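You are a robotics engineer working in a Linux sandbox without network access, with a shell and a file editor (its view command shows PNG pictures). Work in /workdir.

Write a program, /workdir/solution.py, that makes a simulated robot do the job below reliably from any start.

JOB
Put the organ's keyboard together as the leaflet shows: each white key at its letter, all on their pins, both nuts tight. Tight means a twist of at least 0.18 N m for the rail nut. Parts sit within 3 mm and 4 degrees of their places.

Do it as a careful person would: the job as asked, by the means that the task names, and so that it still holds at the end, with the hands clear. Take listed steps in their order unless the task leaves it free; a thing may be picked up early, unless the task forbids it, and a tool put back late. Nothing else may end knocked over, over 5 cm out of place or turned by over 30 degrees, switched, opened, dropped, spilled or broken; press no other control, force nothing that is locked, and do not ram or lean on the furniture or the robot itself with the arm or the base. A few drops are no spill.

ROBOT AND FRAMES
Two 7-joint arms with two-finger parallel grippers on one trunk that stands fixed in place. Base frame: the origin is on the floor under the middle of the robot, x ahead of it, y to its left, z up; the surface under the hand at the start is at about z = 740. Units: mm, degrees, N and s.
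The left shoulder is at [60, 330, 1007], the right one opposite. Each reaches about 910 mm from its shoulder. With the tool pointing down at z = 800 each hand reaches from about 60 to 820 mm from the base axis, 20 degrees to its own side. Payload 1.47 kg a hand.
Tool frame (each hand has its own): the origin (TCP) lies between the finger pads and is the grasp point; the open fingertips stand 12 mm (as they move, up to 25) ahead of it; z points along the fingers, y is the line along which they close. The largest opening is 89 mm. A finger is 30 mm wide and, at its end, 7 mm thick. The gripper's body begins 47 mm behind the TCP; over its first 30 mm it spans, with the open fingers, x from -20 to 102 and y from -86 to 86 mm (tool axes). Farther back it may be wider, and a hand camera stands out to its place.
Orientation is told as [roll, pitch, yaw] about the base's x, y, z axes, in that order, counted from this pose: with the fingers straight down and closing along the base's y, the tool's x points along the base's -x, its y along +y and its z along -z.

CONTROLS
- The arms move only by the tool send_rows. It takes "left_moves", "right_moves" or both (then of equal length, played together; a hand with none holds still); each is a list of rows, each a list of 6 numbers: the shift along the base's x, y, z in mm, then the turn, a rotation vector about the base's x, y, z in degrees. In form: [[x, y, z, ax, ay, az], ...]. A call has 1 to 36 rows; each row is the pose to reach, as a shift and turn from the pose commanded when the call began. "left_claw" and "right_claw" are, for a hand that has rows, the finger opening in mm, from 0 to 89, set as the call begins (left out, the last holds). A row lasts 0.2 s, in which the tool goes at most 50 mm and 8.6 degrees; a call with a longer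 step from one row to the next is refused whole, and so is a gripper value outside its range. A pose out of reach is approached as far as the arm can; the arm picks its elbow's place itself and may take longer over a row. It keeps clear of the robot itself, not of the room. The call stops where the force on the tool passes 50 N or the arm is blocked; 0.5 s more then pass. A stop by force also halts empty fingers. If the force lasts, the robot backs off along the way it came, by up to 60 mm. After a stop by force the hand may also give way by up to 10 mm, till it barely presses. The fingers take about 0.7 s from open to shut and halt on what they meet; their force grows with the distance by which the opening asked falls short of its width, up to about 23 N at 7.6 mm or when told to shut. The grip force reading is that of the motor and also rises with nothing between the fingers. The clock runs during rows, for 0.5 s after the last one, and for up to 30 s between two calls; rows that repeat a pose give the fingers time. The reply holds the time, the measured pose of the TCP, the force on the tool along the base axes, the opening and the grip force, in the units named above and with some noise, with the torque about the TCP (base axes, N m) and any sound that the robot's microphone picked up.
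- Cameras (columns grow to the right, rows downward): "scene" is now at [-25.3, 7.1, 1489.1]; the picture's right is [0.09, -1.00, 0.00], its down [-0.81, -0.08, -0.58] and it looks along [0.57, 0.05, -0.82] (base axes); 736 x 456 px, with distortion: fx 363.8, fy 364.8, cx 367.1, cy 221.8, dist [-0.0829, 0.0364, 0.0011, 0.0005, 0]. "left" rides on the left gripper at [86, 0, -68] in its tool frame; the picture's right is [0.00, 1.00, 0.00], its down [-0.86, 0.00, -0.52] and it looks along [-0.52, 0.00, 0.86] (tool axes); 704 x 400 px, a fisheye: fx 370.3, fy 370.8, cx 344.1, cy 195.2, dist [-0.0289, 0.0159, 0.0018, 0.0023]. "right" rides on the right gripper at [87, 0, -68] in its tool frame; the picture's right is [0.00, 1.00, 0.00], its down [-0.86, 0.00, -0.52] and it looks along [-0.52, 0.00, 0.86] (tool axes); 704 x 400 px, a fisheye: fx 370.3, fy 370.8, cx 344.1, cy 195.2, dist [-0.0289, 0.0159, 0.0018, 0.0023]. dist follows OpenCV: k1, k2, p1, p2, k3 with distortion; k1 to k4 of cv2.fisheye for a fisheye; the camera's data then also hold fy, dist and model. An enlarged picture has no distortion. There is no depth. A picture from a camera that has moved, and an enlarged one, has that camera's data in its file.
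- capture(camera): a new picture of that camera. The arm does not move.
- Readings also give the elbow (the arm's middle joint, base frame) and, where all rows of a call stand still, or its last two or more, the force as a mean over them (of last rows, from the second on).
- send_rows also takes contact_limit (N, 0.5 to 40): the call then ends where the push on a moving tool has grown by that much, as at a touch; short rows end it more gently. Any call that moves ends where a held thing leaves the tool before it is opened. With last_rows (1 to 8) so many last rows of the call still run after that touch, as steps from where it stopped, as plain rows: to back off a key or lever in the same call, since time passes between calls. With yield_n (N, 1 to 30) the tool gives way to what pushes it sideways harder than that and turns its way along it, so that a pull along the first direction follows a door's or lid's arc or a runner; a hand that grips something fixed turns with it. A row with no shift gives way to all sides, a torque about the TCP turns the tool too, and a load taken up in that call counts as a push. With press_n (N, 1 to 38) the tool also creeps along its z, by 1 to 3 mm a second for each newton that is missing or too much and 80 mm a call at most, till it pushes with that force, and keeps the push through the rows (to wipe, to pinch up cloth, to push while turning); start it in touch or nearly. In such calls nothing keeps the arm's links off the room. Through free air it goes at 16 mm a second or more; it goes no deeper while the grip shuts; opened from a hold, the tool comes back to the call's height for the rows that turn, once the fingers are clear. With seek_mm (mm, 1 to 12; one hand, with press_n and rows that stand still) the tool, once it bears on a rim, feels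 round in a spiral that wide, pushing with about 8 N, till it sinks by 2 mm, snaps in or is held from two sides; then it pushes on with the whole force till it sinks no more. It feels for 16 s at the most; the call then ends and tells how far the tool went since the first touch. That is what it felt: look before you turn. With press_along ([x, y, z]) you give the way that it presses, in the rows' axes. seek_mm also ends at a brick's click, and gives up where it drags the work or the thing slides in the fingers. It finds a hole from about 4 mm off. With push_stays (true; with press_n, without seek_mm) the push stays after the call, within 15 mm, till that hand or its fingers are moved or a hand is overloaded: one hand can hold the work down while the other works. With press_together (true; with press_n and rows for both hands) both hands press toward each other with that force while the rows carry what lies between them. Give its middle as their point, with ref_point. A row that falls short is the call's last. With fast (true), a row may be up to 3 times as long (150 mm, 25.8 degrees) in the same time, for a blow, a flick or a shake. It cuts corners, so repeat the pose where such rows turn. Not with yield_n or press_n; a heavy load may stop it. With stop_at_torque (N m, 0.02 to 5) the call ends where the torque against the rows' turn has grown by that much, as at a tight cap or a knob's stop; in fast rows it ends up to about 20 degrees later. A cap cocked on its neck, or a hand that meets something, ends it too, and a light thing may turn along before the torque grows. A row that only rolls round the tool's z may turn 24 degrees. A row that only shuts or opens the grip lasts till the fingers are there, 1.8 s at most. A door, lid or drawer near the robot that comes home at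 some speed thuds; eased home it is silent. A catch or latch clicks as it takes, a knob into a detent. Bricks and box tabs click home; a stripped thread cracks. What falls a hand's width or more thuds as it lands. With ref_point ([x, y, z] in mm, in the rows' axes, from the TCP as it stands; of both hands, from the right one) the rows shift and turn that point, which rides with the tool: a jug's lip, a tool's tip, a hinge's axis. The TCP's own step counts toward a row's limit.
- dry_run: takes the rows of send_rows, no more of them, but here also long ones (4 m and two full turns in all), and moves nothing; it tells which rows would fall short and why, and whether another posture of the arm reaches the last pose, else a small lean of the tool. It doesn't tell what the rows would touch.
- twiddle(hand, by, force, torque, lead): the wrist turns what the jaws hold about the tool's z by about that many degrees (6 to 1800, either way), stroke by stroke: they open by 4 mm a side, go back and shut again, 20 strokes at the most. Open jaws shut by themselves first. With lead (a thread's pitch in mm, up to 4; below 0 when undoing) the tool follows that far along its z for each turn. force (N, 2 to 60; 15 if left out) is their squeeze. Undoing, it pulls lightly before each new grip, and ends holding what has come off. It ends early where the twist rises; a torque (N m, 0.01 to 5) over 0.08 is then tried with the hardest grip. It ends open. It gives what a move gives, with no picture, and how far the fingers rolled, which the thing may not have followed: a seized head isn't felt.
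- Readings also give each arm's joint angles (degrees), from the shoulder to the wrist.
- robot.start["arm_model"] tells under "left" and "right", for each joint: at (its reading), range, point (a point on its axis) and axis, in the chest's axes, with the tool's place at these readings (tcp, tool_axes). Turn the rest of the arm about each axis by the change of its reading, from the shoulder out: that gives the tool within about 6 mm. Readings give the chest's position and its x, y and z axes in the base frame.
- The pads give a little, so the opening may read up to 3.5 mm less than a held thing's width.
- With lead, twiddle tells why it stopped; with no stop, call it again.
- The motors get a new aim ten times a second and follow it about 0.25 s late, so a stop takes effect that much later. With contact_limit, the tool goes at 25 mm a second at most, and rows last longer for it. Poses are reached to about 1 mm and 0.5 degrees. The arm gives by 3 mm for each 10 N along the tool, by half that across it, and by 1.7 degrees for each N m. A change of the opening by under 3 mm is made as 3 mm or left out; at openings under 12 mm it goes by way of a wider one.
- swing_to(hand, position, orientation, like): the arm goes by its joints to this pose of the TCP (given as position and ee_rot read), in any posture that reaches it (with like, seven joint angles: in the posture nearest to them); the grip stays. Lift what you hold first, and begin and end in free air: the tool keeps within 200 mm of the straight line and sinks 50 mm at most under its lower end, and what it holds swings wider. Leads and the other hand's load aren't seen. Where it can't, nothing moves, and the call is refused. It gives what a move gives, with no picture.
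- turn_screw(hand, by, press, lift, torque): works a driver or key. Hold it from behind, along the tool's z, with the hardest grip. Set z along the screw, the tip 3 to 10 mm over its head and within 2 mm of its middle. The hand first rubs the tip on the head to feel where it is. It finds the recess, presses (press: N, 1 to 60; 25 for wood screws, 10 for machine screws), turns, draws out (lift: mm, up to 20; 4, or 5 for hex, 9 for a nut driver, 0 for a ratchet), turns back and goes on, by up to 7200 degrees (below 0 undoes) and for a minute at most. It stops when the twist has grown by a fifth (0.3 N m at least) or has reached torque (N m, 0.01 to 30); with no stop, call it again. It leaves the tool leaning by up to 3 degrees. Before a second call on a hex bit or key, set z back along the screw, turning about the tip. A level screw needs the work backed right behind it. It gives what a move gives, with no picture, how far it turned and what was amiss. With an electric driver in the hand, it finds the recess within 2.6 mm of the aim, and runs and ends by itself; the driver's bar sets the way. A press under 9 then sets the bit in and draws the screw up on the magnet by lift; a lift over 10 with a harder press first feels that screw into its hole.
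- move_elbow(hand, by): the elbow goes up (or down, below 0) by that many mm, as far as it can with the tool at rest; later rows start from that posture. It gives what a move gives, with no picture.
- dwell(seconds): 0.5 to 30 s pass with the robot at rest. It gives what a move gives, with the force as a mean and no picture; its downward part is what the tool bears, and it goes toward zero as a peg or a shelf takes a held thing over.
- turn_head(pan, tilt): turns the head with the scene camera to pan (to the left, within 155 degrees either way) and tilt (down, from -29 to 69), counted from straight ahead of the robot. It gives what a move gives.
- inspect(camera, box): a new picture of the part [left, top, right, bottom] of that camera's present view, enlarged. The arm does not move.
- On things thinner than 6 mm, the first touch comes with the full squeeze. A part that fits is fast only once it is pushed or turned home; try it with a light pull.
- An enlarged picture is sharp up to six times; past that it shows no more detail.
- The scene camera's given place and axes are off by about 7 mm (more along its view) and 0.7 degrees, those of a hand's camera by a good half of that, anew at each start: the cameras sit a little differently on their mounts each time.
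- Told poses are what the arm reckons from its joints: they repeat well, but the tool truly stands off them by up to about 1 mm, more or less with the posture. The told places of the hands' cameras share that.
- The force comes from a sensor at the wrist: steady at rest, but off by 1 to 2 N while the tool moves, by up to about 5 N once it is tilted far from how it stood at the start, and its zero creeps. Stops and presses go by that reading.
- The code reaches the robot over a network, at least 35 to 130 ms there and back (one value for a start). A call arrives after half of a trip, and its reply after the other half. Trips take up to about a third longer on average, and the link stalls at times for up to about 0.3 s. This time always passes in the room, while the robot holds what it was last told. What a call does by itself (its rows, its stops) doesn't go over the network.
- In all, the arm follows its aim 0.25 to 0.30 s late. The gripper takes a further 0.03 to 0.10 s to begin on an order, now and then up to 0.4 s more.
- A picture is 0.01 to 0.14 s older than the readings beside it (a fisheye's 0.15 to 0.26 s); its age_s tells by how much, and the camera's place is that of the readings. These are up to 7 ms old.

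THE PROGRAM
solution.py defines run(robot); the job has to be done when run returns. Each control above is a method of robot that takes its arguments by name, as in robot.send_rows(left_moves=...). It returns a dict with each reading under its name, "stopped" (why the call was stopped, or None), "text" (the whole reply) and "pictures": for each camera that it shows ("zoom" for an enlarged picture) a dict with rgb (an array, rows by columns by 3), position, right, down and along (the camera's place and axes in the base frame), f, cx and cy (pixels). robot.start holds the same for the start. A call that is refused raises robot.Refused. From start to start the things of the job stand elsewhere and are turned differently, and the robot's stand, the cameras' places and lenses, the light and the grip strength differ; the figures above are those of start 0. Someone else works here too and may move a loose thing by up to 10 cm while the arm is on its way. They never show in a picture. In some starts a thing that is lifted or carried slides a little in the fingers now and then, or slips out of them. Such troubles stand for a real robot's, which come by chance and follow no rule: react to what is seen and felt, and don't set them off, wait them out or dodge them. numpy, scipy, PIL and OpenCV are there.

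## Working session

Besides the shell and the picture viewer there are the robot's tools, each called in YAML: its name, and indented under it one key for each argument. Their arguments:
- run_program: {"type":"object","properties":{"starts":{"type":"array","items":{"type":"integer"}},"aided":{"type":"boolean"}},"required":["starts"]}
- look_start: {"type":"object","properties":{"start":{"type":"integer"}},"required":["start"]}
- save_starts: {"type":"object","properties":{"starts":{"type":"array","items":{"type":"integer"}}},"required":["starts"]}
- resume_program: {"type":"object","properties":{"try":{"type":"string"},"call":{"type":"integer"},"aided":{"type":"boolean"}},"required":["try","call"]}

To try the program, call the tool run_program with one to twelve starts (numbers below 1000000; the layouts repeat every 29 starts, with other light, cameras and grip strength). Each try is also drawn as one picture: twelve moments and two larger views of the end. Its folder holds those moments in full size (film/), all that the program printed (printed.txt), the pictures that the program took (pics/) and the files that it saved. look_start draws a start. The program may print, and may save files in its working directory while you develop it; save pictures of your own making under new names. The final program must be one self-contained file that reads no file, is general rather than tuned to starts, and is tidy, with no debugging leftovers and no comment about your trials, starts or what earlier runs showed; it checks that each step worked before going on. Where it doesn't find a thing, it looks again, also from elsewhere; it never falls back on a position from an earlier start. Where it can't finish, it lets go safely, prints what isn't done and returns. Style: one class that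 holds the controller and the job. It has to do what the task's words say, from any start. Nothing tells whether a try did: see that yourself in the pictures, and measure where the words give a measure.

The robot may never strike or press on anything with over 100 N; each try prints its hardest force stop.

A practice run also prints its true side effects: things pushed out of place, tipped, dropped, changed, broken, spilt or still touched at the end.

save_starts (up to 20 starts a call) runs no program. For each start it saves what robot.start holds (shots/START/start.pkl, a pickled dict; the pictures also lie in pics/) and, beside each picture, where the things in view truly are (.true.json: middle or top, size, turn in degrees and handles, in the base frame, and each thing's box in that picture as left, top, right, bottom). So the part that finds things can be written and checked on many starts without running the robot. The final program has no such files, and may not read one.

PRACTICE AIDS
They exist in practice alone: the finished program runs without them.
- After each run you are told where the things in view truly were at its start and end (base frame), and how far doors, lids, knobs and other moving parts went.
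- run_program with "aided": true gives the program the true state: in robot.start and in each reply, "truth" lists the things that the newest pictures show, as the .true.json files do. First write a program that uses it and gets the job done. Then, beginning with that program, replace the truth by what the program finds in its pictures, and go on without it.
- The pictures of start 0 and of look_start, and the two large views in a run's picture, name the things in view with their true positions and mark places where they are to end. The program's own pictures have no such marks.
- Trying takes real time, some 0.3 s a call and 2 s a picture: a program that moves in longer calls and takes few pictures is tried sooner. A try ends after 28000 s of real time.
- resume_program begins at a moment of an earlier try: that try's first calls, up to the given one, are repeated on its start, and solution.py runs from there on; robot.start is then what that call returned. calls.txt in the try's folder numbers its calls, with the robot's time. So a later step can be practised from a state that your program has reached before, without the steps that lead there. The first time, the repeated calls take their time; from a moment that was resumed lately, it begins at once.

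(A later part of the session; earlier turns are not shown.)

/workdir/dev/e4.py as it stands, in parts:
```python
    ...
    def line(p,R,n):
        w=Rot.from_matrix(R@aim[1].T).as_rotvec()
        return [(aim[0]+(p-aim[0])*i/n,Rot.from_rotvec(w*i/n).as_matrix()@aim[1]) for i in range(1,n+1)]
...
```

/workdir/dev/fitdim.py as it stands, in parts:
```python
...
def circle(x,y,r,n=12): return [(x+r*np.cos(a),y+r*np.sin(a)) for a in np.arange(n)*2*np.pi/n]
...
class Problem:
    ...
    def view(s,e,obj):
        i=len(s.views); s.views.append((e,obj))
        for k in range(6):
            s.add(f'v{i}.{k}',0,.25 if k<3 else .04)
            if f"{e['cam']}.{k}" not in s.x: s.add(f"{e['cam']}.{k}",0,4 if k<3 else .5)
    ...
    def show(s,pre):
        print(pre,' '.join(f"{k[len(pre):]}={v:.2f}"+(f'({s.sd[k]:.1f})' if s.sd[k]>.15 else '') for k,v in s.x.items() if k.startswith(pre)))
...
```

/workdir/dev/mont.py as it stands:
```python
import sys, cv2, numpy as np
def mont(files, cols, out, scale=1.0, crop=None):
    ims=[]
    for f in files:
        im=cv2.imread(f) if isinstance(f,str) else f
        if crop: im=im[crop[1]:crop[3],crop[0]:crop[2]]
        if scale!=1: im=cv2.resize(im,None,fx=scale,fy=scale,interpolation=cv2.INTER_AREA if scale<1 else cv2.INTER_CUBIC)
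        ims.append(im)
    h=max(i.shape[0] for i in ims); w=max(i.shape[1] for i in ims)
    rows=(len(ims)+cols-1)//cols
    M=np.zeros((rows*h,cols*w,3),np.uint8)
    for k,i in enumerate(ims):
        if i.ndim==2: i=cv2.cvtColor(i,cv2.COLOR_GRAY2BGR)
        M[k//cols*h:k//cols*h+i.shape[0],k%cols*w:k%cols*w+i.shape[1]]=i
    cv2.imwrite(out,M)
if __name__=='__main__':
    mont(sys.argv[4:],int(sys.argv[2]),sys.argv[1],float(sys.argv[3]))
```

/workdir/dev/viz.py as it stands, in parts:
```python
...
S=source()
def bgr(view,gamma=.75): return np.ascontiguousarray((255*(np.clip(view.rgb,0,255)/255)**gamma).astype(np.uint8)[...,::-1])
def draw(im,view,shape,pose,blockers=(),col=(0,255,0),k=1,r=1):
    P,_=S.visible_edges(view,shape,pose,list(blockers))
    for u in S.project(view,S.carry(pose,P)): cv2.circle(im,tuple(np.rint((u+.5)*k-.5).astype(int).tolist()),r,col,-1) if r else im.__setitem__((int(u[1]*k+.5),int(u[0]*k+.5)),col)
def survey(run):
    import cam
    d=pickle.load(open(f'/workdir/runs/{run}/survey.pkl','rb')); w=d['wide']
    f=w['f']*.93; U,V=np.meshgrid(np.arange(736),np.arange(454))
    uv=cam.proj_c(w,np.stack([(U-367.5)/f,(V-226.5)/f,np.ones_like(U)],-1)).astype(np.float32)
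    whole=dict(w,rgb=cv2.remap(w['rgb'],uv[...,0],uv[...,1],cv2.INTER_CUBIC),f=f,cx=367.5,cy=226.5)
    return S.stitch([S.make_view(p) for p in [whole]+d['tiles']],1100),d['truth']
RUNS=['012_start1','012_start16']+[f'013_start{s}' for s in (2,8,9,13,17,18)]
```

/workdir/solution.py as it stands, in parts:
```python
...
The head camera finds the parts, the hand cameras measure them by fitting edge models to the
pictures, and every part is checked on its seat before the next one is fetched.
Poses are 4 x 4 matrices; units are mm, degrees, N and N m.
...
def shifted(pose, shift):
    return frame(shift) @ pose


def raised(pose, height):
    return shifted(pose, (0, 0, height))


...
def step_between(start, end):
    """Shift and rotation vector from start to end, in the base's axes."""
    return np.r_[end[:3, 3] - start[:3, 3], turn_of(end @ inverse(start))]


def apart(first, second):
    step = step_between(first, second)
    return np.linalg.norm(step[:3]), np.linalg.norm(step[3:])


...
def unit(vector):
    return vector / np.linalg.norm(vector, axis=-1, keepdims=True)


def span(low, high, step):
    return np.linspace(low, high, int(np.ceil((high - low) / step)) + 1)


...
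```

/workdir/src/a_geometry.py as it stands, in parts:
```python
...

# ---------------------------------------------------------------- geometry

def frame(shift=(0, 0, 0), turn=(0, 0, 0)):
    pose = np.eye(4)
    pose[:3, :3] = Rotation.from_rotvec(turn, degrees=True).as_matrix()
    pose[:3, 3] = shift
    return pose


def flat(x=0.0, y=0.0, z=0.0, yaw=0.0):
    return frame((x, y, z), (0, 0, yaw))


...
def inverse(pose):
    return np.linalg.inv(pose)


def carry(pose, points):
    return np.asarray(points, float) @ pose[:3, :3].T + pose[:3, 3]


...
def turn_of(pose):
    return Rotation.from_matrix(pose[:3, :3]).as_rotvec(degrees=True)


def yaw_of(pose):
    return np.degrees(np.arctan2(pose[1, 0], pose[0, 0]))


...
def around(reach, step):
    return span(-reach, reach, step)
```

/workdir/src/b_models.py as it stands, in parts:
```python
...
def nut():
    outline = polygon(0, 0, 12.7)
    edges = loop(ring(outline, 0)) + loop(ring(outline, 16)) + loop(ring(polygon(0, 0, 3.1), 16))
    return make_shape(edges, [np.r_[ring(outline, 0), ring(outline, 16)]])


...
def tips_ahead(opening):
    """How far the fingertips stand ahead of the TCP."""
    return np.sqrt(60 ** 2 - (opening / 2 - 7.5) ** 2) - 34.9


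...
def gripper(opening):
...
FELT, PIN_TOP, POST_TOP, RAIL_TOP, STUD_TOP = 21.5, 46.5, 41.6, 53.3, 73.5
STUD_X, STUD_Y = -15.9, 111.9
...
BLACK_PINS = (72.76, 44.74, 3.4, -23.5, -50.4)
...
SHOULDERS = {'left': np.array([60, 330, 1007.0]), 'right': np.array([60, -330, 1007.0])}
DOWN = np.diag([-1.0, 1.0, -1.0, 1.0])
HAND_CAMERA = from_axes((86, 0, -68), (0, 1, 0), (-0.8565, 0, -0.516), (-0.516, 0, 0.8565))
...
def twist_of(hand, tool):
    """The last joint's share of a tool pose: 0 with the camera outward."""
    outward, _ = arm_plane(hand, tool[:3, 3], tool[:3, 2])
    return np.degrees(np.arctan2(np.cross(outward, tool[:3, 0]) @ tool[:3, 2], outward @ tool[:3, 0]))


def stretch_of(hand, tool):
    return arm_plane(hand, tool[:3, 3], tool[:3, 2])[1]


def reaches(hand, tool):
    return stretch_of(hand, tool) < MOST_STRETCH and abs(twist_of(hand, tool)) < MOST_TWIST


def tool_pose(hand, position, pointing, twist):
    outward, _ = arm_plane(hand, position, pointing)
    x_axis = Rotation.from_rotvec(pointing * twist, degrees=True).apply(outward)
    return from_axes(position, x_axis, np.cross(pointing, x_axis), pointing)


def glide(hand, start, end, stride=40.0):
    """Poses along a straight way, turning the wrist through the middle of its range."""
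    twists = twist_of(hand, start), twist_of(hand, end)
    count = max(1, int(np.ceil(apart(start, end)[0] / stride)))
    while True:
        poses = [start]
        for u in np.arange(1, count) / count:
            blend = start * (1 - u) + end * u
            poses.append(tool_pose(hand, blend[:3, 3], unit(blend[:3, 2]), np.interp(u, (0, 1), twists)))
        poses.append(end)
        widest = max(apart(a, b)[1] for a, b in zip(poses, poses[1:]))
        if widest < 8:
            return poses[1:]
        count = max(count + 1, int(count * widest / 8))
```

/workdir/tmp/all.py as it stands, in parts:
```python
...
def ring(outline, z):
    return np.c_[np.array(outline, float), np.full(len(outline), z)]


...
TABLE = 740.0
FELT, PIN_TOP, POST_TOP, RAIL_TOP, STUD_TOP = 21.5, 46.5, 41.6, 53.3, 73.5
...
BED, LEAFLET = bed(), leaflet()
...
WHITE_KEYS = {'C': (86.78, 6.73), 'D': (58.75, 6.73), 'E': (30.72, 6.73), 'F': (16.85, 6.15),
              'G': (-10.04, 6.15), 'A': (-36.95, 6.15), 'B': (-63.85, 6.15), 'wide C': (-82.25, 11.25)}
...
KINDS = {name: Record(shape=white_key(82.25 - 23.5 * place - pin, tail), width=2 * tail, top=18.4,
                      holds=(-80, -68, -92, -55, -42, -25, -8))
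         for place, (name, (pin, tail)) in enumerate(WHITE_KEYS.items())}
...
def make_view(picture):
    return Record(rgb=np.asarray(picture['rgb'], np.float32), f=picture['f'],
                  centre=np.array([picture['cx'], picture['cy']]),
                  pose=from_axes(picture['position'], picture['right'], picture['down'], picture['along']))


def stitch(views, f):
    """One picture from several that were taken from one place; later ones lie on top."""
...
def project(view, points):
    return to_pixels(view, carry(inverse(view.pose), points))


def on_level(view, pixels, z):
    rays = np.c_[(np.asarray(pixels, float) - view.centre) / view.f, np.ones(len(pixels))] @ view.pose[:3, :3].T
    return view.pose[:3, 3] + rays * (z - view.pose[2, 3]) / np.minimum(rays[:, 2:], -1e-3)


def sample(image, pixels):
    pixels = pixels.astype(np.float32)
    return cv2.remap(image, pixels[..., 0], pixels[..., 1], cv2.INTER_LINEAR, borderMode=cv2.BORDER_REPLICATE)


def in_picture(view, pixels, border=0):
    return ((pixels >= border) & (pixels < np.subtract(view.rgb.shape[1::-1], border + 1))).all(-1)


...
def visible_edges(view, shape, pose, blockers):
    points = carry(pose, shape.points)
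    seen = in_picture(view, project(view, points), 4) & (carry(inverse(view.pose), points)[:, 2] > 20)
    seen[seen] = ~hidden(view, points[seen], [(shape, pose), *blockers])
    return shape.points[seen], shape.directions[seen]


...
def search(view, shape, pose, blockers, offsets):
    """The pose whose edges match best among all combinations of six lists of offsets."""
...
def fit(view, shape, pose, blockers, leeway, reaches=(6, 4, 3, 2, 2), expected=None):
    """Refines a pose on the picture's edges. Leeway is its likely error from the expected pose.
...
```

View /workdir/tmp/m.png

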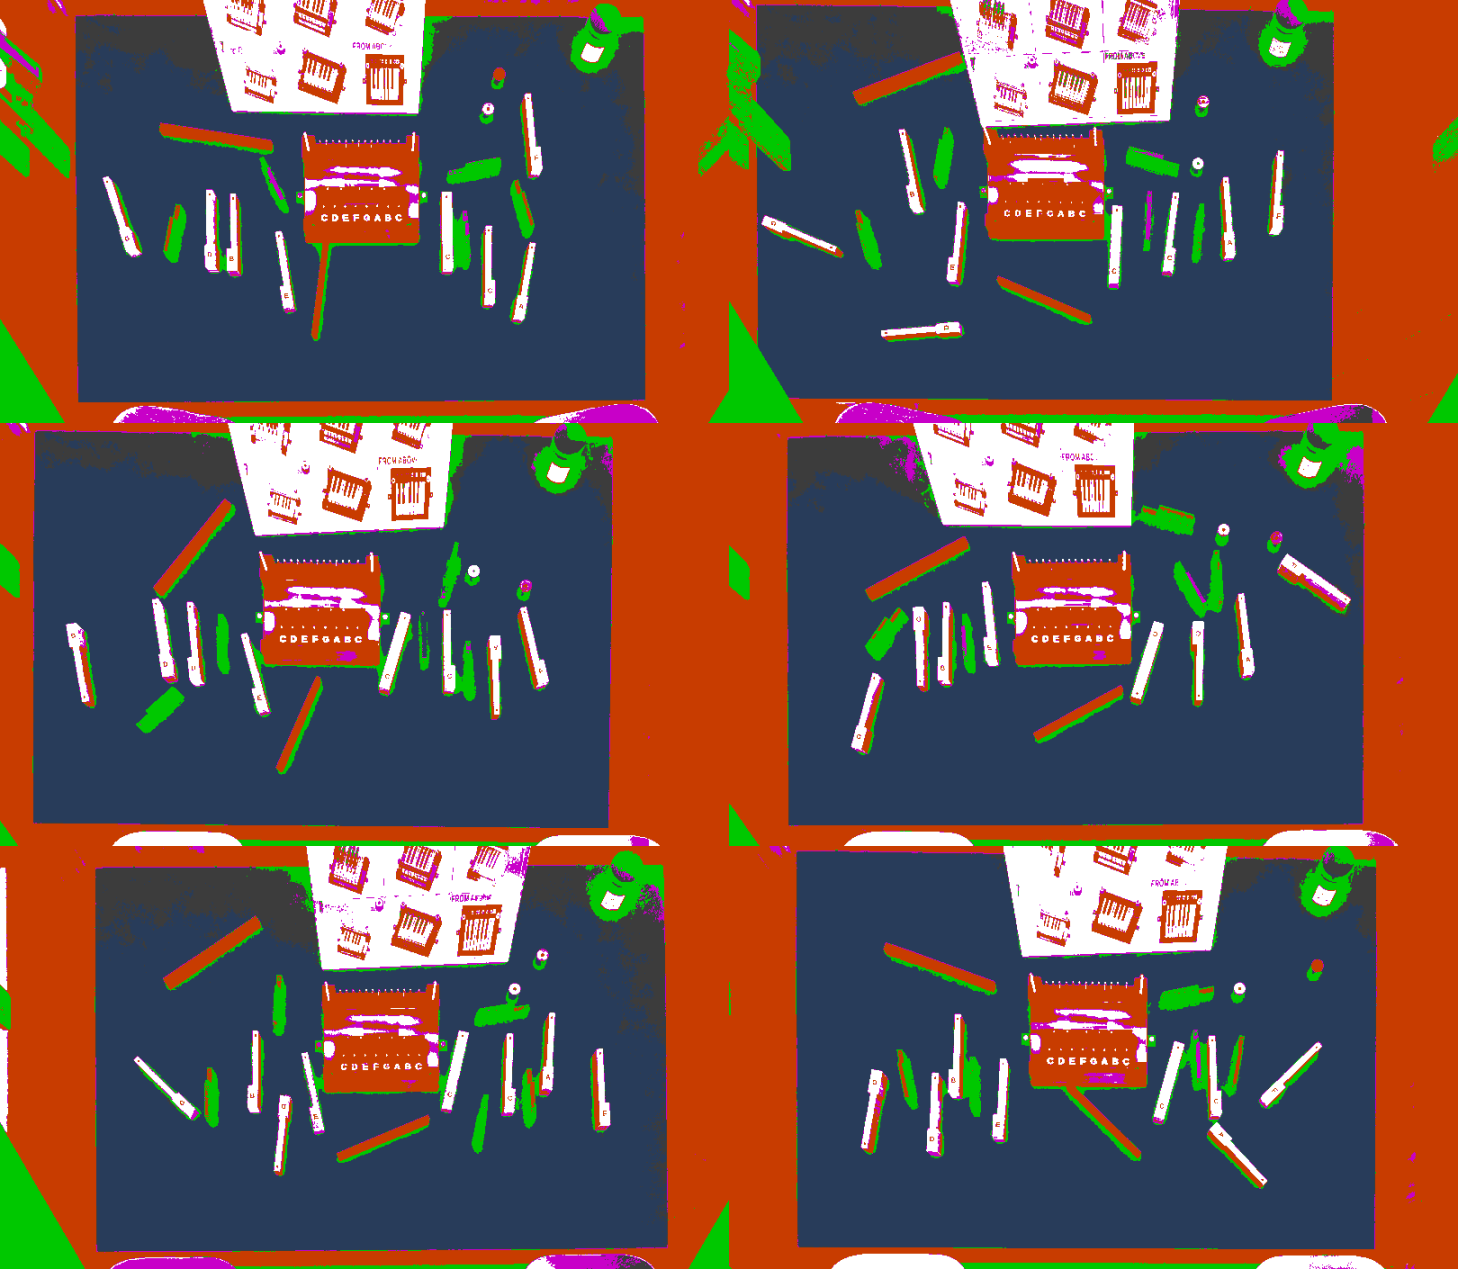

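```bash
cd /workdir && cat > src/d_finding.py <<'EOF'


# ---------------------------------------------------------------- finding things on the table

CELL = 3.0
GRID = np.stack(np.meshgrid(np.arange(150, 1250, CELL), np.arange(-900, 1000, CELL), indexing='ij'), -1)
ON_TABLE = (8, 8, 1.5, 0.4, 0.4, 5)
STILL = (0,)


def top_view(view, z):
    points = np.dstack([GRID, np.full(GRID.shape[:2], z)])
    pixels = project(view, points)
    return sample(cv2.GaussianBlur(view.rgb, (0, 0), 1), pixels), in_picture(view, pixels)


def cells(points):
    """Column and row of points in a top view."""
    return np.rint((np.asarray(points)[..., :2] - GRID[0, 0]) / CELL)[..., ::-1].astype(np.int32)


def blobs(mask, opening):
    """The connected pieces of a mask that are at least opening cells wide, largest first."""
    mask = cv2.morphologyEx(mask.astype(np.uint8), cv2.MORPH_OPEN, np.ones((opening, opening), np.uint8))
    count, labels, stats, _ = cv2.connectedComponentsWithStats(mask)
    return (labels == label for label in sorted(range(1, count), key=lambda label: -stats[label, 4]))


def shadow_of(view, things, z, margin):
    """The cells of a top view at height z that the things cover in the picture."""
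    mask = np.zeros(GRID.shape[:2], np.uint8)
    for shape, pose in things:
        for solid in shape.solids:
            corners = on_level(view, project(view, carry(pose, solid)), z).clip(-5000, 5000)
            cv2.fillConvexPoly(mask, cv2.convexHull(cells(corners)), 1)
    return cv2.dilate(mask, np.ones((2 * margin + 1,) * 2, np.uint8)) > 0


def tones(rgb, seen):
    """Lightness and warmth as logarithms against the blue table top nearby, and where that top is."""
    logs = np.log(rgb + 8)
    light, warmth = logs.mean(2), logs[..., 0] - logs[..., 2]
    bare = seen & (warmth < min(-0.05, 0.4 * np.percentile(warmth[seen], 10)))
    if bare.sum() < 100:
        raise Trouble('the table top is not in view')
    bare &= abs(light - np.median(light[bare])) < 0.9
    weight = cv2.blur(bare.astype(np.float32), (51, 51)) + 1e-3
    light, warmth = (tone - (cv2.blur(tone * bare, (51, 51)) + 1e-3 * np.median(tone[bare])) / weight
                     for tone in (light, warmth))
    return light, warmth, bare


def find_table(view):
    """The table top's lowest and highest x and y."""
    top = GRID[next(blobs(tones(*top_view(view, TABLE))[2], 5))]
    return np.percentile(top, 0.3, axis=0), np.percentile(top, 99.7, axis=0)


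def find_bed(view):
    rgb, seen = top_view(view, TABLE + FELT)
    red = seen & (rgb[..., 0] > 2.2 * rgb[..., 1]) & (rgb[..., 0] > 50)
    red = cv2.morphologyEx(red.astype(np.uint8), cv2.MORPH_CLOSE, np.ones((5, 5), np.uint8))
    for felt in itertools.islice(blobs(red, 7), 6):
        (x, y), sides, angle = cv2.minAreaRect(GRID[felt].astype(np.float32))
        if abs(max(sides) - 190) < 30 and abs(min(sides) - 78) < 25:
            pose = flat(x, y, TABLE, (angle + 45) % 90 - 45) @ flat(116)
            pose = search(view, BED, pose, [], (around(9, 1.5), around(9, 1.5), around(12, 4), STILL, STILL, around(3, 1)))
            found = fit(view, BED, pose, [], (10, 10, 10, 1, 1, 2))
            if found.support > 0.3:
                return found.pose
    raise Trouble('the organ is not in view')


def find_leaflet(view, bed_pose):
    rgb, seen = top_view(view, TABLE)
    light, warmth, _ = tones(rgb, seen)
    behind = (GRID[..., 0] > bed_pose[0, 3] - 80) & (abs(GRID[..., 1] - bed_pose[1, 3]) < 480)
    paper = (seen & behind & (light > 0.5) & (warmth < 0.9)).astype(np.uint8)
    paper = ndimage.binary_fill_holes(cv2.morphologyEx(paper, cv2.MORPH_CLOSE, np.ones((3, 3), np.uint8)))
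    for sheet in itertools.islice(blobs(paper, 9), 2):
        points = GRID[sheet]
        left, right = (points[np.argmax(points @ (-1, side))] for side in (0.7, -0.7))
        pose = flat(*(left + right) / 2, TABLE, np.degrees(np.arctan2(right[0] - left[0], left[1] - right[1])))
        blockers = [(BED, bed_pose)]
        pose = search(view, LEAFLET, pose, blockers, (around(24, 3), around(24, 3), STILL, STILL, STILL, around(6, 1)))
        found = fit(view, LEAFLET, pose, blockers, (10, 10, 3, 0.5, 2, 3))
        if abs(np.linalg.norm(left - right) - LEAFLET.size[1]) < 70:
            return found.pose
    raise Trouble('the leaflet is not in view')


def best_bar(evidence, length, width):
    """Where and how turned a bar covers most evidence: share, x, y, yaw."""
    best, half = (0, 0, 0, 0), int(length / 2 / CELL) + 2
    evidence = cv2.GaussianBlur(evidence.astype(np.float32), (0, 0), 1)
    for yaw in range(0, 180, 5) if length > 2 * width else STILL:
        along, across = np.tensordot(flat(yaw=-yaw)[:2, :2], np.mgrid[-half:half + 1, -half:half + 1] * CELL, 1)
        kernel = ((abs(along) <= length / 2) & (abs(across) <= width / 2)).astype(np.float32)
        _, share, _, (column, row) = cv2.minMaxLoc(cv2.filter2D(evidence, -1, kernel / kernel.sum()))
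        best = max(best, (share, *GRID[row, column], yaw))
    return best


def match(view, names, middle, blockers, reach, leeway=ON_TABLE):
    """Fits each of the named kinds round a pose of their middle; best first."""
    along, across, swing = reach
    offsets = around(along, 1.5), around(across, 1.5), STILL, STILL, STILL, around(swing, 1.5)
    fits = []
    for name in names:
        shape = KINDS[name].shape
        pose = search(view, shape, middle @ frame(-shape.middle * (1, 1, 0)), blockers, offsets)
        found = fit(view, shape, pose, blockers, leeway)
        found.name = name
        fits.append(found)
    return sorted(fits, key=lambda found: -found.support)


def middle_of(name, pose):
    return pose @ frame(KINDS[name].shape.middle * (1, 1, 0))


def find_parts(view, wanted, fixtures, table):
    """The loose parts in a picture, given the names wanted, and points on whatever else stands about."""
    level = TABLE + 16
    rgb, seen = top_view(view, level)
    light, warmth, _ = tones(rgb, seen)
    free = seen & ((GRID > table[0] + 15) & (GRID < table[1] - 15)).all(2) & ~shadow_of(view, fixtures, level, 2)
    ramp = lambda tone, low, high: np.clip((tone - low) / (high - low), 0, 1)
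    foreign = np.maximum(ramp(abs(light), 0.1, 0.5), ramp(abs(warmth), 0.08, 0.35))
    brown = ramp(warmth, 0.35, 0.65) * ramp(light, 0.4, 0.1)
    groups = ((list(WHITE_KEYS), ramp(light, 0.25, 0.55), 170, 10), (['rail', 'strip'], brown, 230, 10),
              (['black'], foreign * (1 - 0.6 * brown) * ramp(light, 0.3, 0.1), 120, 12), (['nut'], foreign, 20, 20))
    parts = []
    for names, evidence, length, width in groups:
        names = [name for name in names if name in wanted]
        untried, count = free.copy(), sum(name in names for name in wanted)
        found = []
        for _ in range(2 * count + 3 if count else 0):
            share, x, y, yaw = best_bar(evidence * untried, length, width)
            if share < 0.3:
                break
            blockers = fixtures + [(KINDS[part.name].shape, part.pose) for part in parts + found]
            guesses = [flat(x, y, TABLE, yaw + turn) for turn in ((0, 180) if 100 < length < 200 else STILL)]
            reach = (30, 18, 4.5) if length > 200 else (18, 15, 7.5)
            best = max((match(view, names, guess, blockers, reach)[0] for guess in guesses),
                       key=lambda each: each.support)
            covered = shadow_of(view, [(KINDS[best.name].shape, best.pose)], level, 0) & free
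            if best.support > 0.3 and covered.any() and np.mean(evidence[covered] * untried[covered]) > 0.25:
                found.append(best)
                untried &= ~shadow_of(view, [(KINDS[best.name].shape, best.pose)], level, 2)
            else:
                ends = cells(carry(guesses[0], [(-length / 2, 0, 0), (length / 2, 0, 0)])).tolist()
                untried &= cv2.line(np.zeros(free.shape, np.uint8), *ends, 1, int(width / CELL) + 3) == 0
        found = sorted(found, key=lambda each: -each.support)[:count]
        free &= ~shadow_of(view, [(KINDS[part.name].shape, part.pose) for part in found], level, 2)
        parts += found
    clutter = [ring(GRID[blob][::5], TABLE + 75) for blob in blobs(free & (foreign > 0.9), 15)]
    return parts, np.concatenate([np.zeros((0, 3)), *clutter])
EOF
cat > src/a0.py <<'EOF'
EOF
rm src/a0.py; python3 - <<'EOF'
s=open('/workdir/src/a_geometry.py').read()
s=s.replace('''

# ---------------------------------------------------------------- geometry''','''
Trouble = RuntimeError


# ---------------------------------------------------------------- geometry''')
open('/workdir/src/a_geometry.py','w').write(s)
EOF
cat > dev/t_find.py <<'EOF'
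from viz import *
NAMES='C black D black E F black G black A black B'.split()+['wide C','strip','rail','nut']
WANT=NAMES+['nut']
ims=[]
for r in (sys.argv[1:] or RUNS):
    v,T=survey(r); t0=time.time()
    b=S.find_bed(v); true=S.flat(b[0,3],b[1,3],740,0)
    v.pose=true@S.inverse(b)@v.pose
    lf=S.find_leaflet(v,true); tab=S.find_table(v)
    P,cl=S.find_parts(v,WANT,[(S.BED,true),(S.LEAFLET,lf)],tab)
    print(r,'t',round(time.time()-t0),'bed',b[:3,3],S.turn_of(b),'leaf',lf[:3,3],S.turn_of(lf),tab,len(cl),len(P))
    out=[]
    for n,t in zip(NAMES,T):
        p=min(P,key=lambda p:np.hypot(*(S.middle_of(p.name,p.pose)[:2,3]-t['centre'][:2]))); d=S.middle_of(p.name,p.pose)[:2,3]-t['centre'][:2]
        per=30 if n=='nut' else 180 if n in('rail','strip') else 360
        dy=(S.yaw_of(p.pose)-t['yaw']-(90 if per==360 else 0)+per/2)%per-per/2
        out.append((n,p.name,d,dy,p.support))
    m=np.median([o[2] for o in out],0)
    print('   ',' '.join(f"{n if n==g else n+'=>'+g}:{s:.2f}"+(f'[{(d-m).round()} {dy:.0f}]' if np.hypot(*(d-m))>4 or abs(dy)>2.5 else '') for n,g,d,dy,s in out),[round(p.support,2) for p in P if p.name=='nut'])
    im=bgr(v)
    for p in P: draw(im,v,S.KINDS[p.name].shape,p.pose)
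    draw(im,v,S.BED,true); draw(im,v,S.LEAFLET,lf,r=3)
    for u in S.project(v,cl-(0,0,59)): cv2.circle(im,(int(u[0]),int(u[1])),2,(0,0,255),-1)
    cv2.imwrite(f'/workdir/tmp/{r}.png',im[100:1000,200:1950])
EOF
python3 dev/t_find.py
```

```text
012_start1 t 28 bed [747.    56.21 736.34] [ 0.3  -0.3   0.33] leaf [857.38 137.4  743.44] [ 0.14 -0.6  -0.32] (array([ 207., -585.]), array([1059.,  699.])) 85 17
    C:0.86 black:0.78 D:0.92 black:0.65 E:0.87 F:0.85 black:0.74 G:0.92 black:0.73 A:0.89 black:0.76 B:0.85 wide C:0.86 strip:0.71 rail:0.88 nut:0.85[[-2.  0.] 13] [np.float64(0.85), np.float64(0.8)]
012_start16 t 27 bed [748.66 154.32 746.26] [ 0.33 -0.53 -0.13] leaf [821.68  89.41 742.73] [-0.02 -0.51  2.52] (array([ 207.  , -487.94]), array([1053.,  798.])) 81 17
    C:0.84 black:0.82 D:0.89 black:0.83 E:0.85 F:0.89 black:0.71 G:0.89 black:0.81 A:0.92 black:0.86 B:0.88 wide C:0.96 strip:0.69 rail:0.90 nut=>black:0.86[[  5. 100.] 1] [np.float64(0.78), np.float64(0.52)]
013_start2 t 28 bed [741.27 106.13 741.99] [ 0.97  0.07 -0.14] leaf [862.97  98.99 743.86] [ 0.01 -0.24  0.16] (array([ 201., -537.]), array([1059.,  750.])) 60 17
    C:0.90 black:0.82 D:0.93 black:0.83 E:0.87 F:0.84 black:0.65 G:0.93 black:0.80 A:0.93 black:0.82 B:0.87 wide C:0.77 strip:0.75 rail:0.89 nut:0.85[[-1.  0.] 14] [np.float64(0.85), np.float64(0.81)]
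013_start8 t 27 bed [740.51 142.32 748.45] [ 0.07 -0.42 -0.49] leaf [852.26  83.6  744.07] [-0.23 -0.05  2.97] (array([ 198., -501.]), array([1059.,  786.])) 73 17
    C:0.86 black:0.81 D:0.91 black:0.76 E:0.86 F:0.85 black:0.64 G:0.89 black:0.78 A:0.86 black:0.68 B:0.85 wide C:0.87 strip:0.66 rail:0.87 nut:0.74[[-1.  1.] -14] [np.float64(0.74), np.float64(0.73)]
013_start9 t 27 bed [742.93  93.88 747.34] [-0.37 -0.47  0.05] leaf [867.87 175.8  742.27] [ 0.32 -0.21 -0.32] (array([ 201., -549.]), array([1062.,  738.])) 84 17
    C:0.91 black:0.78 D:0.89 black:0.74 E:0.87 F:0.91 black:0.76 G:0.89 black:0.75 A:0.89 black:0.67 B:0.85 wide C:0.82 strip:0.71 rail:0.84 nut:0.79[[-1.  0.] -10] [np.float64(0.82), np.float64(0.79)]
013_start13 t 26 bed [738.39  12.57 738.29] [0.04 0.01 0.39] leaf [838.06 -64.81 743.58] [-0.59 -0.03  1.48] (array([ 198., -627.]), array([996., 657.])) 67 17
    C:0.89 black:0.82 D:0.88 black:0.76 E:0.88 F:0.86 black:0.79 G:0.79 black:0.80 A:0.93 black:0.83 B:0.88 wide C:0.97 strip:0.67 rail:0.87 nut:0.82[[-1.  0.] -12] [np.float64(0.83), np.float64(0.82)]
013_start17 t 26 bed [732.51   0.44 742.22] [0.24 0.02 0.04] leaf [806.46 -27.95 742.31] [-0.28 -0.7  -2.03] (array([ 192., -642.]), array([1050.,  645.])) 81 17
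    C:0.88 black:0.89 D:0.93 black:0.66 E:0.91 F:0.87 black:0.80 G:0.93 black:0.80 A:0.92 black:0.81 B:0.87 wide C:0.75 strip:0.71 rail:0.90 nut:0.85[[-1.  0.] 6] [np.float64(0.85), np.float64(0.81)]
013_start18 t 27 bed [741.33  59.15 750.08] [ 0.59 -0.48 -0.08] leaf [853.54  -2.87 743.33] [-0.44 -0.26  2.34] (array([ 201., -585.]), array([1065.,  702.])) 70 17
    C:0.88 black:0.68 D:0.92 black:0.76 E:0.85 F:0.91 black:0.76 G:0.87 black:0.74 A:0.90 black:0.74 B:0.87 wide C:0.93 strip:0.59 rail:0.90 nut:0.81[[-0.  0.] 5] [np.float64(0.82), np.float64(0.81)]
```

View /workdir/tmp/012_start16.png

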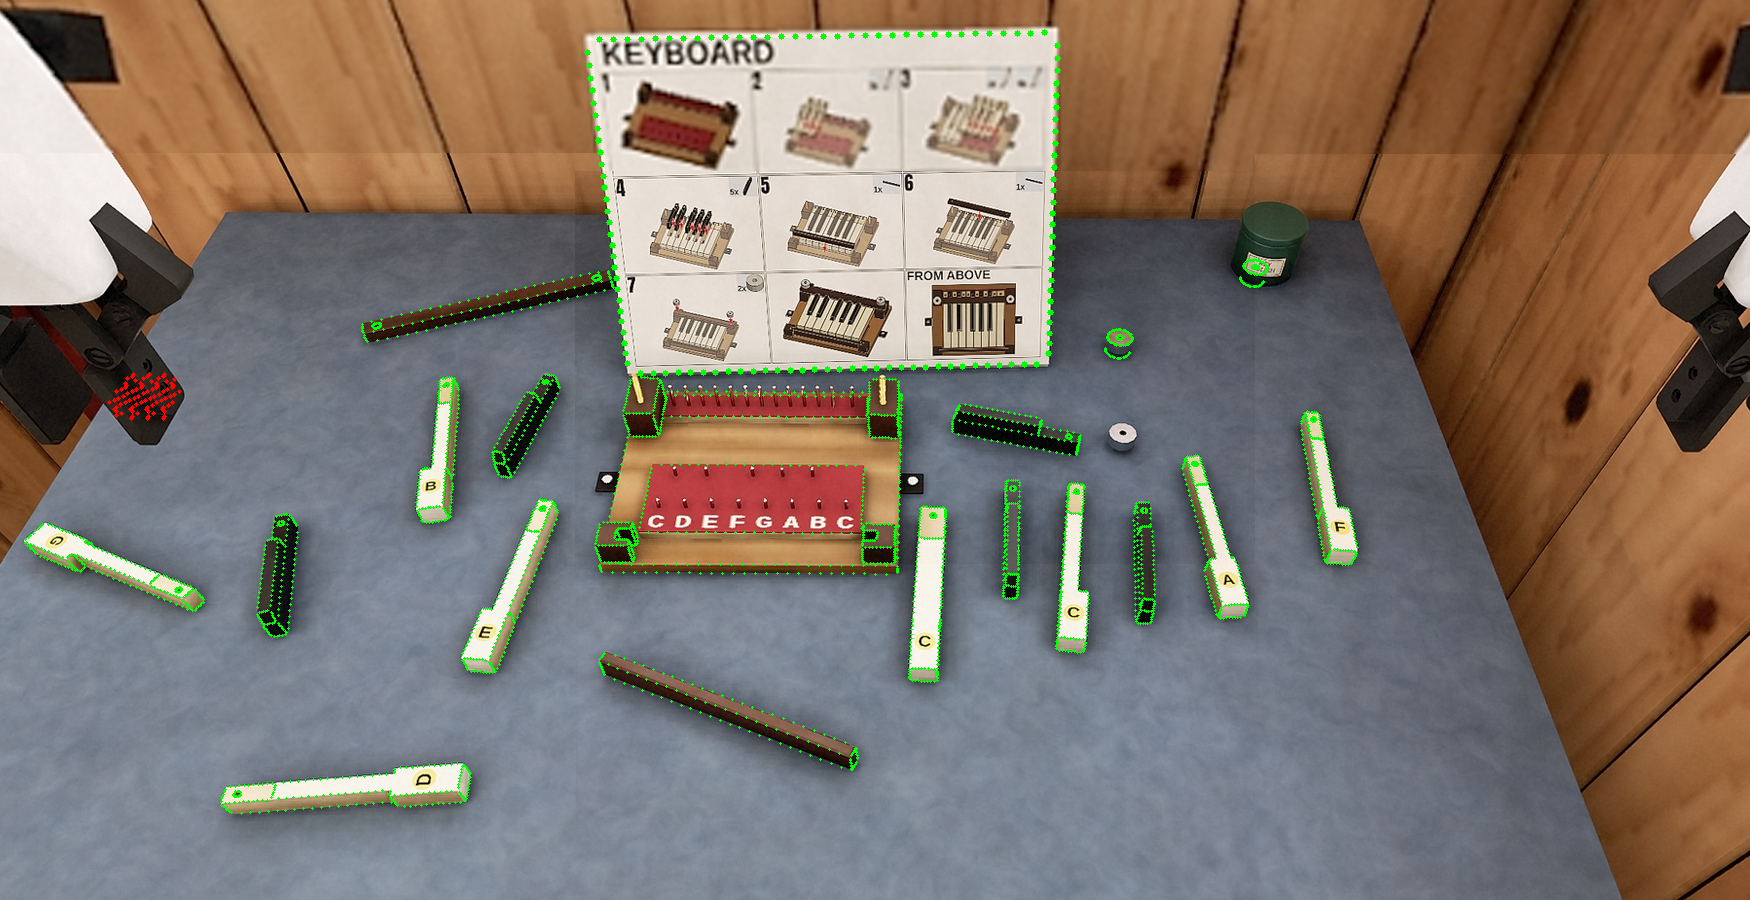

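```bash
cd /workdir && python3 - <<'EOF'
s=open('src/d_finding.py').read()
i=s.index('def find_parts(')
s=s[:i]+'''def solids_of(parts):
    return [(KINDS[part.name].shape, part.pose) for part in parts]


def find_alike(view, names, count, evidence, blockers):
    """Up to count parts of kinds that look alike, tried where the evidence for them is strongest."""
    length = min(KINDS[name].shape.size[0] for name in names)
    width = 20 if length < 50 else 11
    evidence, found = evidence.copy(), []
    for _ in range(2 * count + 3):
        share, x, y, yaw = best_bar(evidence, length, width)
        if share < (0.3 if len(found) < count else 0.8):
            break
        guesses = [flat(x, y, TABLE, yaw + turn) for turn in ((0, 180) if 100 < length < 200 else STILL)]
        reach = (30, 18, 4.5) if length > 200 else (15, 13.5, 6)
        best = max((match(view, names, guess, blockers + solids_of(found), reach)[0] for guess in guesses),
                   key=lambda each: each.support)
        covered = shadow_of(view, solids_of([best]), PART_LEVEL, 0)
        if best.support > 0.42 and covered.any() and evidence[covered].mean() > 0.25:
            found.append(best)
            evidence[shadow_of(view, solids_of([best]), PART_LEVEL, 2)] = 0
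        else:
            ends = cells(carry(guesses[0], [(-length / 2, 0, 0), (length / 2, 0, 0)])).tolist()
            cv2.line(evidence, *ends, 0, int(width / CELL) + 3)
    return sorted(found, key=lambda each: -each.support)[:count]


def ramp(tone, low, high):
    return np.clip((tone - low) / (high - low), 0, 1).astype(np.float32)


def find_parts(view, wanted, fixtures, table):
    """The loose parts in a picture, given the names wanted, and points on whatever else stands about."""
    rgb, seen = top_view(view, PART_LEVEL)
    light, warmth, _ = tones(rgb, seen)
    free = seen & ((GRID > table[0] + 15) & (GRID < table[1] - 15)).all(2) & ~shadow_of(view, fixtures, PART_LEVEL, 2)
    foreign = np.maximum(ramp(abs(light), 0.1, 0.5), ramp(abs(warmth), 0.08, 0.35))
    brown = ramp(warmth, 0.35, 0.65) * ramp(light, 0.4, 0.1)
    looks = ((WHITE_KEYS, ramp(light, 0.25, 0.55)), (('rail', 'strip'), brown),
             (('black',), foreign * (1 - 0.6 * brown) * ramp(light, 0.3, 0.1)), (('nut',), foreign))
    parts, bulky = [], np.zeros_like(free)
    for names, evidence in looks:
        if 'nut' in names:
            bulky = functools.reduce(np.logical_or, blobs(free & (foreign > 0.7), 16), bulky)
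            free &= ~ndimage.binary_dilation(bulky, iterations=6)
        alike = [name for name in wanted if name in names]
        if alike:
            parts += find_alike(view, sorted(set(alike)), len(alike), evidence * free, fixtures + solids_of(parts))
            free &= ~shadow_of(view, solids_of(parts), PART_LEVEL, 2)
    return parts, ring(GRID[::2, ::2][bulky[::2, ::2]], TABLE + 75)
'''
s=s.replace("ON_TABLE = (","PART_LEVEL = TABLE + 16\nON_TABLE = (")
open('src/d_finding.py','w').write(s)
EOF
cat > src/e_plan.py <<'EOF'


# ---------------------------------------------------------------- grips and seats

LOOK_OPENING = 50
LOOK_HEIGHT = 70


def make_grip(kind, hold, pitch, yaw):
    """The tool's pose in a part's frame: fingers across it at hold, leaning by pitch along it."""
    lean = np.sin(np.radians(pitch))
    depth = min(8 + 10 * abs(lean), kind.top - 2.5)
    anchor = 14 * lean
    height = kind.top - depth + (15 - abs(anchor)) * abs(lean)
    return (flat(hold, 0, height, yaw) @ frame(turn=(0, pitch, 0)) @ DOWN
            @ frame((anchor, 0, -tips_ahead(kind.width))))


@functools.lru_cache(maxsize=None)
def grips_for(name):
    """All grips on a kind of part, the steadiest first."""
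    kind = KINDS[name]
    yaws = range(0, 360, 30) if name == 'nut' else (0, 180)
    grips = [Record(pose=make_grip(kind, hold, pitch, yaw), hold=hold, pitch=pitch,
                    cost=abs(pitch) + 0.2 * abs(hold - kind.holds[0]))
             for hold in kind.holds for yaw in yaws
             for pitch in (0, 8, -8, 16, -16, 25, -25, 35, -35, 45, -45)]
    return sorted(grips, key=lambda grip: grip.cost)


def seats_in_order():
    """The leaflet's steps: what goes where on the bed, and from how high above it is let down."""
    def seat(label, name, pose, entry, turns=1, bias=0.0):
        return Record(label=label, name=name, entry=entry, bias=bias,
                      poses=[pose @ flat(yaw=360 * k / turns) for k in range(turns)])

    seats = [seat(f'key {name}', name, flat(0, pin, FELT), PIN_TOP + 5 - FELT, bias=0 if name == 'C' else -0.4)
             for name, (pin, _) in WHITE_KEYS.items()]
    seats += [seat(f'black key {number}', 'black', flat(0, pin, FELT), PIN_TOP + 7 - FELT)
              for number, pin in enumerate(BLACK_PINS, 1)]
    seats += [seat('front strip', 'strip', flat(-168.95, 0, 12, 90), 33, 2),
              seat('hold-down rail', 'rail', flat(STUD_X, 0, POST_TOP, 90), STUD_TOP + 5 - POST_TOP, 2)]
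    return seats + [seat(f'{side} nut', 'nut', flat(STUD_X, y, THREAD_TOP), STUD_TOP + 5 - THREAD_TOP, 12)
                    for side, y in (('left', STUD_Y), ('right', -STUD_Y))]


def misplaced(name, pose, place):
    """How far a part's worst end is from where it would be at a place."""
    shape = KINDS[name].shape
    ends = [(0, 0, 0), (0, 0, 16)] if name == 'nut' else shape.middle + np.outer((0.5, -0.5), (shape.size[0], 0, 0))
    return carry(pose, ends) - carry(place, ends)


def gap(shape, pose, room):
    """The free distance between a shape and the table, the walls and the room's points with their margins."""
    corners = carry(pose, shape.corners)
    free = min(corners[:, 2].min() - TABLE, room.walls[1][0] - corners[:, 0].max(),
               corners[:, 1].min() - room.walls[0][1], room.walls[1][1] - corners[:, 1].max(), 30)
    near = room.points[((room.points[:, :3] > corners.min(0) - 40) & (room.points[:, :3] < corners.max(0) + 40)).all(1)]
    if len(near):
        outside = np.maximum(abs(carry(inverse(pose), near[:, :3])[:, None] - shape.centres) - shape.halves, 0)
        free = min(free, (np.sqrt(np.square(outside).sum(2).min(1)) - near[:, 3]).min())
    return free
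EOF
sed -i 's/^FELT, PIN_TOP, POST_TOP, RAIL_TOP, STUD_TOP = .*/FELT, PIN_TOP, POST_TOP, RAIL_TOP, THREAD_TOP, STUD_TOP = 21.5, 46.5, 41.6, 53.3, 60.0, 73.5/' src/b_models.py
python3 - <<'EOF'
s=open('/workdir/src/b_models.py').read()
s=s.replace('''def glide(hand, start, end, stride=40.0):
    """Poses along a straight way, turning the wrist through the middle of its range."""
    twists = twist_of(hand, start), twist_of(hand, end)
''','''def glide(hand, start, end, stride=40.0, first_twist=None):
    """Poses along a straight way, turning the wrist through the middle of its range."""
    twists = twist_of(hand, start) if first_twist is None else first_twist, twist_of(hand, end)
''')
open('/workdir/src/b_models.py','w').write(s)
EOF
cat > src/f_job.py <<'EOF'


# ---------------------------------------------------------------- the controller and the job

class KeyboardAssembler:
    TIGHT = 0.3

    def __init__(self, robot):
        self.robot = robot
        self.reading = robot.start
        self.lenses = robot.start['pictures']
        self.aim = {hand: self.tool(hand) for hand in SHOULDERS}
        self.opening = {hand: 89 for hand in SHOULDERS}
        self.mount = {camera: np.eye(4) for camera in ('scene', *SHOULDERS)}
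        self.table = self.bed = self.leaflet = self.held = None
        self.clutter = np.zeros((0, 3))
        self.loose, self.fitted = [], []
        self.open_seats = seats_in_order()

    # ---- moving

    def tool(self, hand):
        turn = Rotation.from_euler('xyz', self.reading[f'{hand}_ee_rot'], degrees=True)
        return frame(self.reading[f'{hand}_position'], turn.as_rotvec(degrees=True)) @ DOWN

    def send(self, hand, poses, opening=None, **options):
        """Plays poses as rows; returns why the robot stopped, or None."""
        if opening is not None:
            self.opening[hand] = opening
            options[f'{hand}_claw'] = float(opening)
        for first in range(0, len(poses), 36):
            batch = poses[first:first + 36]
            rows = [step_between(self.aim[hand], pose).tolist() for pose in batch]
            self.reading = self.robot.send_rows(**{f'{hand}_moves': rows}, **options)
            options.pop(f'{hand}_claw', None)
            distance, angle = apart(self.tool(hand), batch[-1])
            astray = self.reading['stopped'] or distance > 3 or angle > 1.5
            self.aim[hand] = self.tool(hand) if astray else batch[-1]
            if self.reading['stopped']:
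                break
        return self.reading['stopped']

    def move(self, hand, poses, opening=None):
        """A move through free air, which has to arrive."""
        stopped = self.send(hand, poses + poses[-1:], opening)
        self.check_held()
        distance, angle = apart(self.tool(hand), poses[-1])
        if stopped or distance > 5 or angle > 3:
            raise Trouble(f'the {hand} hand did not arrive: {stopped or "it fell short"}')

    def straight(self, hand, target, opening=None, stride=40):
        self.move(hand, glide(hand, self.aim[hand], target, stride), opening)

    def lower(self, hand, target, limit):
        """Goes down to a pose until something pushes back; returns the height left over."""
        self.send(hand, glide(hand, self.aim[hand], target, 2.5) + [target], contact_limit=limit)
        return self.tool(hand)[2, 3] - target[2, 3]

    def set_fingers(self, hand, opening):
        self.send(hand, [self.aim[hand]], opening)
        return self.reading[f'{hand}_gripper_width']

    def travel(self, hand, target, opening=None):
        """Goes to a pose by a way that keeps the hand and its load clear of everything known."""
        for other in SHOULDERS:
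            if other != hand:
                self.park(other)
        start, room = self.aim[hand], self.room()
        fingers = gripper(round(max(opening or 0, self.reading[f'{hand}_gripper_width'])))

        def clearance(tool):
            free = gap(fingers, tool, room)
            if self.held:
                free = min(free, gap(KINDS[self.held.name].shape, tool @ inverse(self.held.grip), room))
            return min(free, 647 - stretch_of(hand, tool))

        wanted, best = min(8, clearance(start), clearance(target)) - 0.5, None
        for level, pull in itertools.product((0, 105, 130, 170, 240, 320), (0, 70, 160, 260)):
            ends = [raised(pose, max(0, TABLE + level - pose[2, 3])) for pose in (start, target)]
            pulled = [shifted(pose, (-np.clip(pose[0, 3] - 330, 0, pull), 0, 0)) for pose in ends]
            stops = [start, ends[0], *pulled, ends[1], target]
            legs = [(a, b) for a, b in zip(stops, stops[1:]) if max(apart(a, b)) > 0.01]
            if any(abs(twist_of(hand, b)) > 168 for _, b in legs):
                continue
            free = wanted
            for pose in itertools.chain.from_iterable(glide(hand, a, b, 14) for a, b in legs):
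                free = min(free, clearance(pose))
                if best and free <= best[0]:
                    break
            if best is None or free > best[0]:
                best = free, legs
            if free >= wanted:
                break
        if best is None or best[0] < min(wanted, 0.5):
            raise Trouble(f'the {hand} hand has no free way')
        poses = [pose for a, b in best[1] for pose in glide(hand, a, b, 30 if self.held else 45) + [b]]
        self.move(hand, poses or [target], opening)

    def park(self, hand):
        """Takes a hand up and out of the head camera's view, with the elbow on top."""
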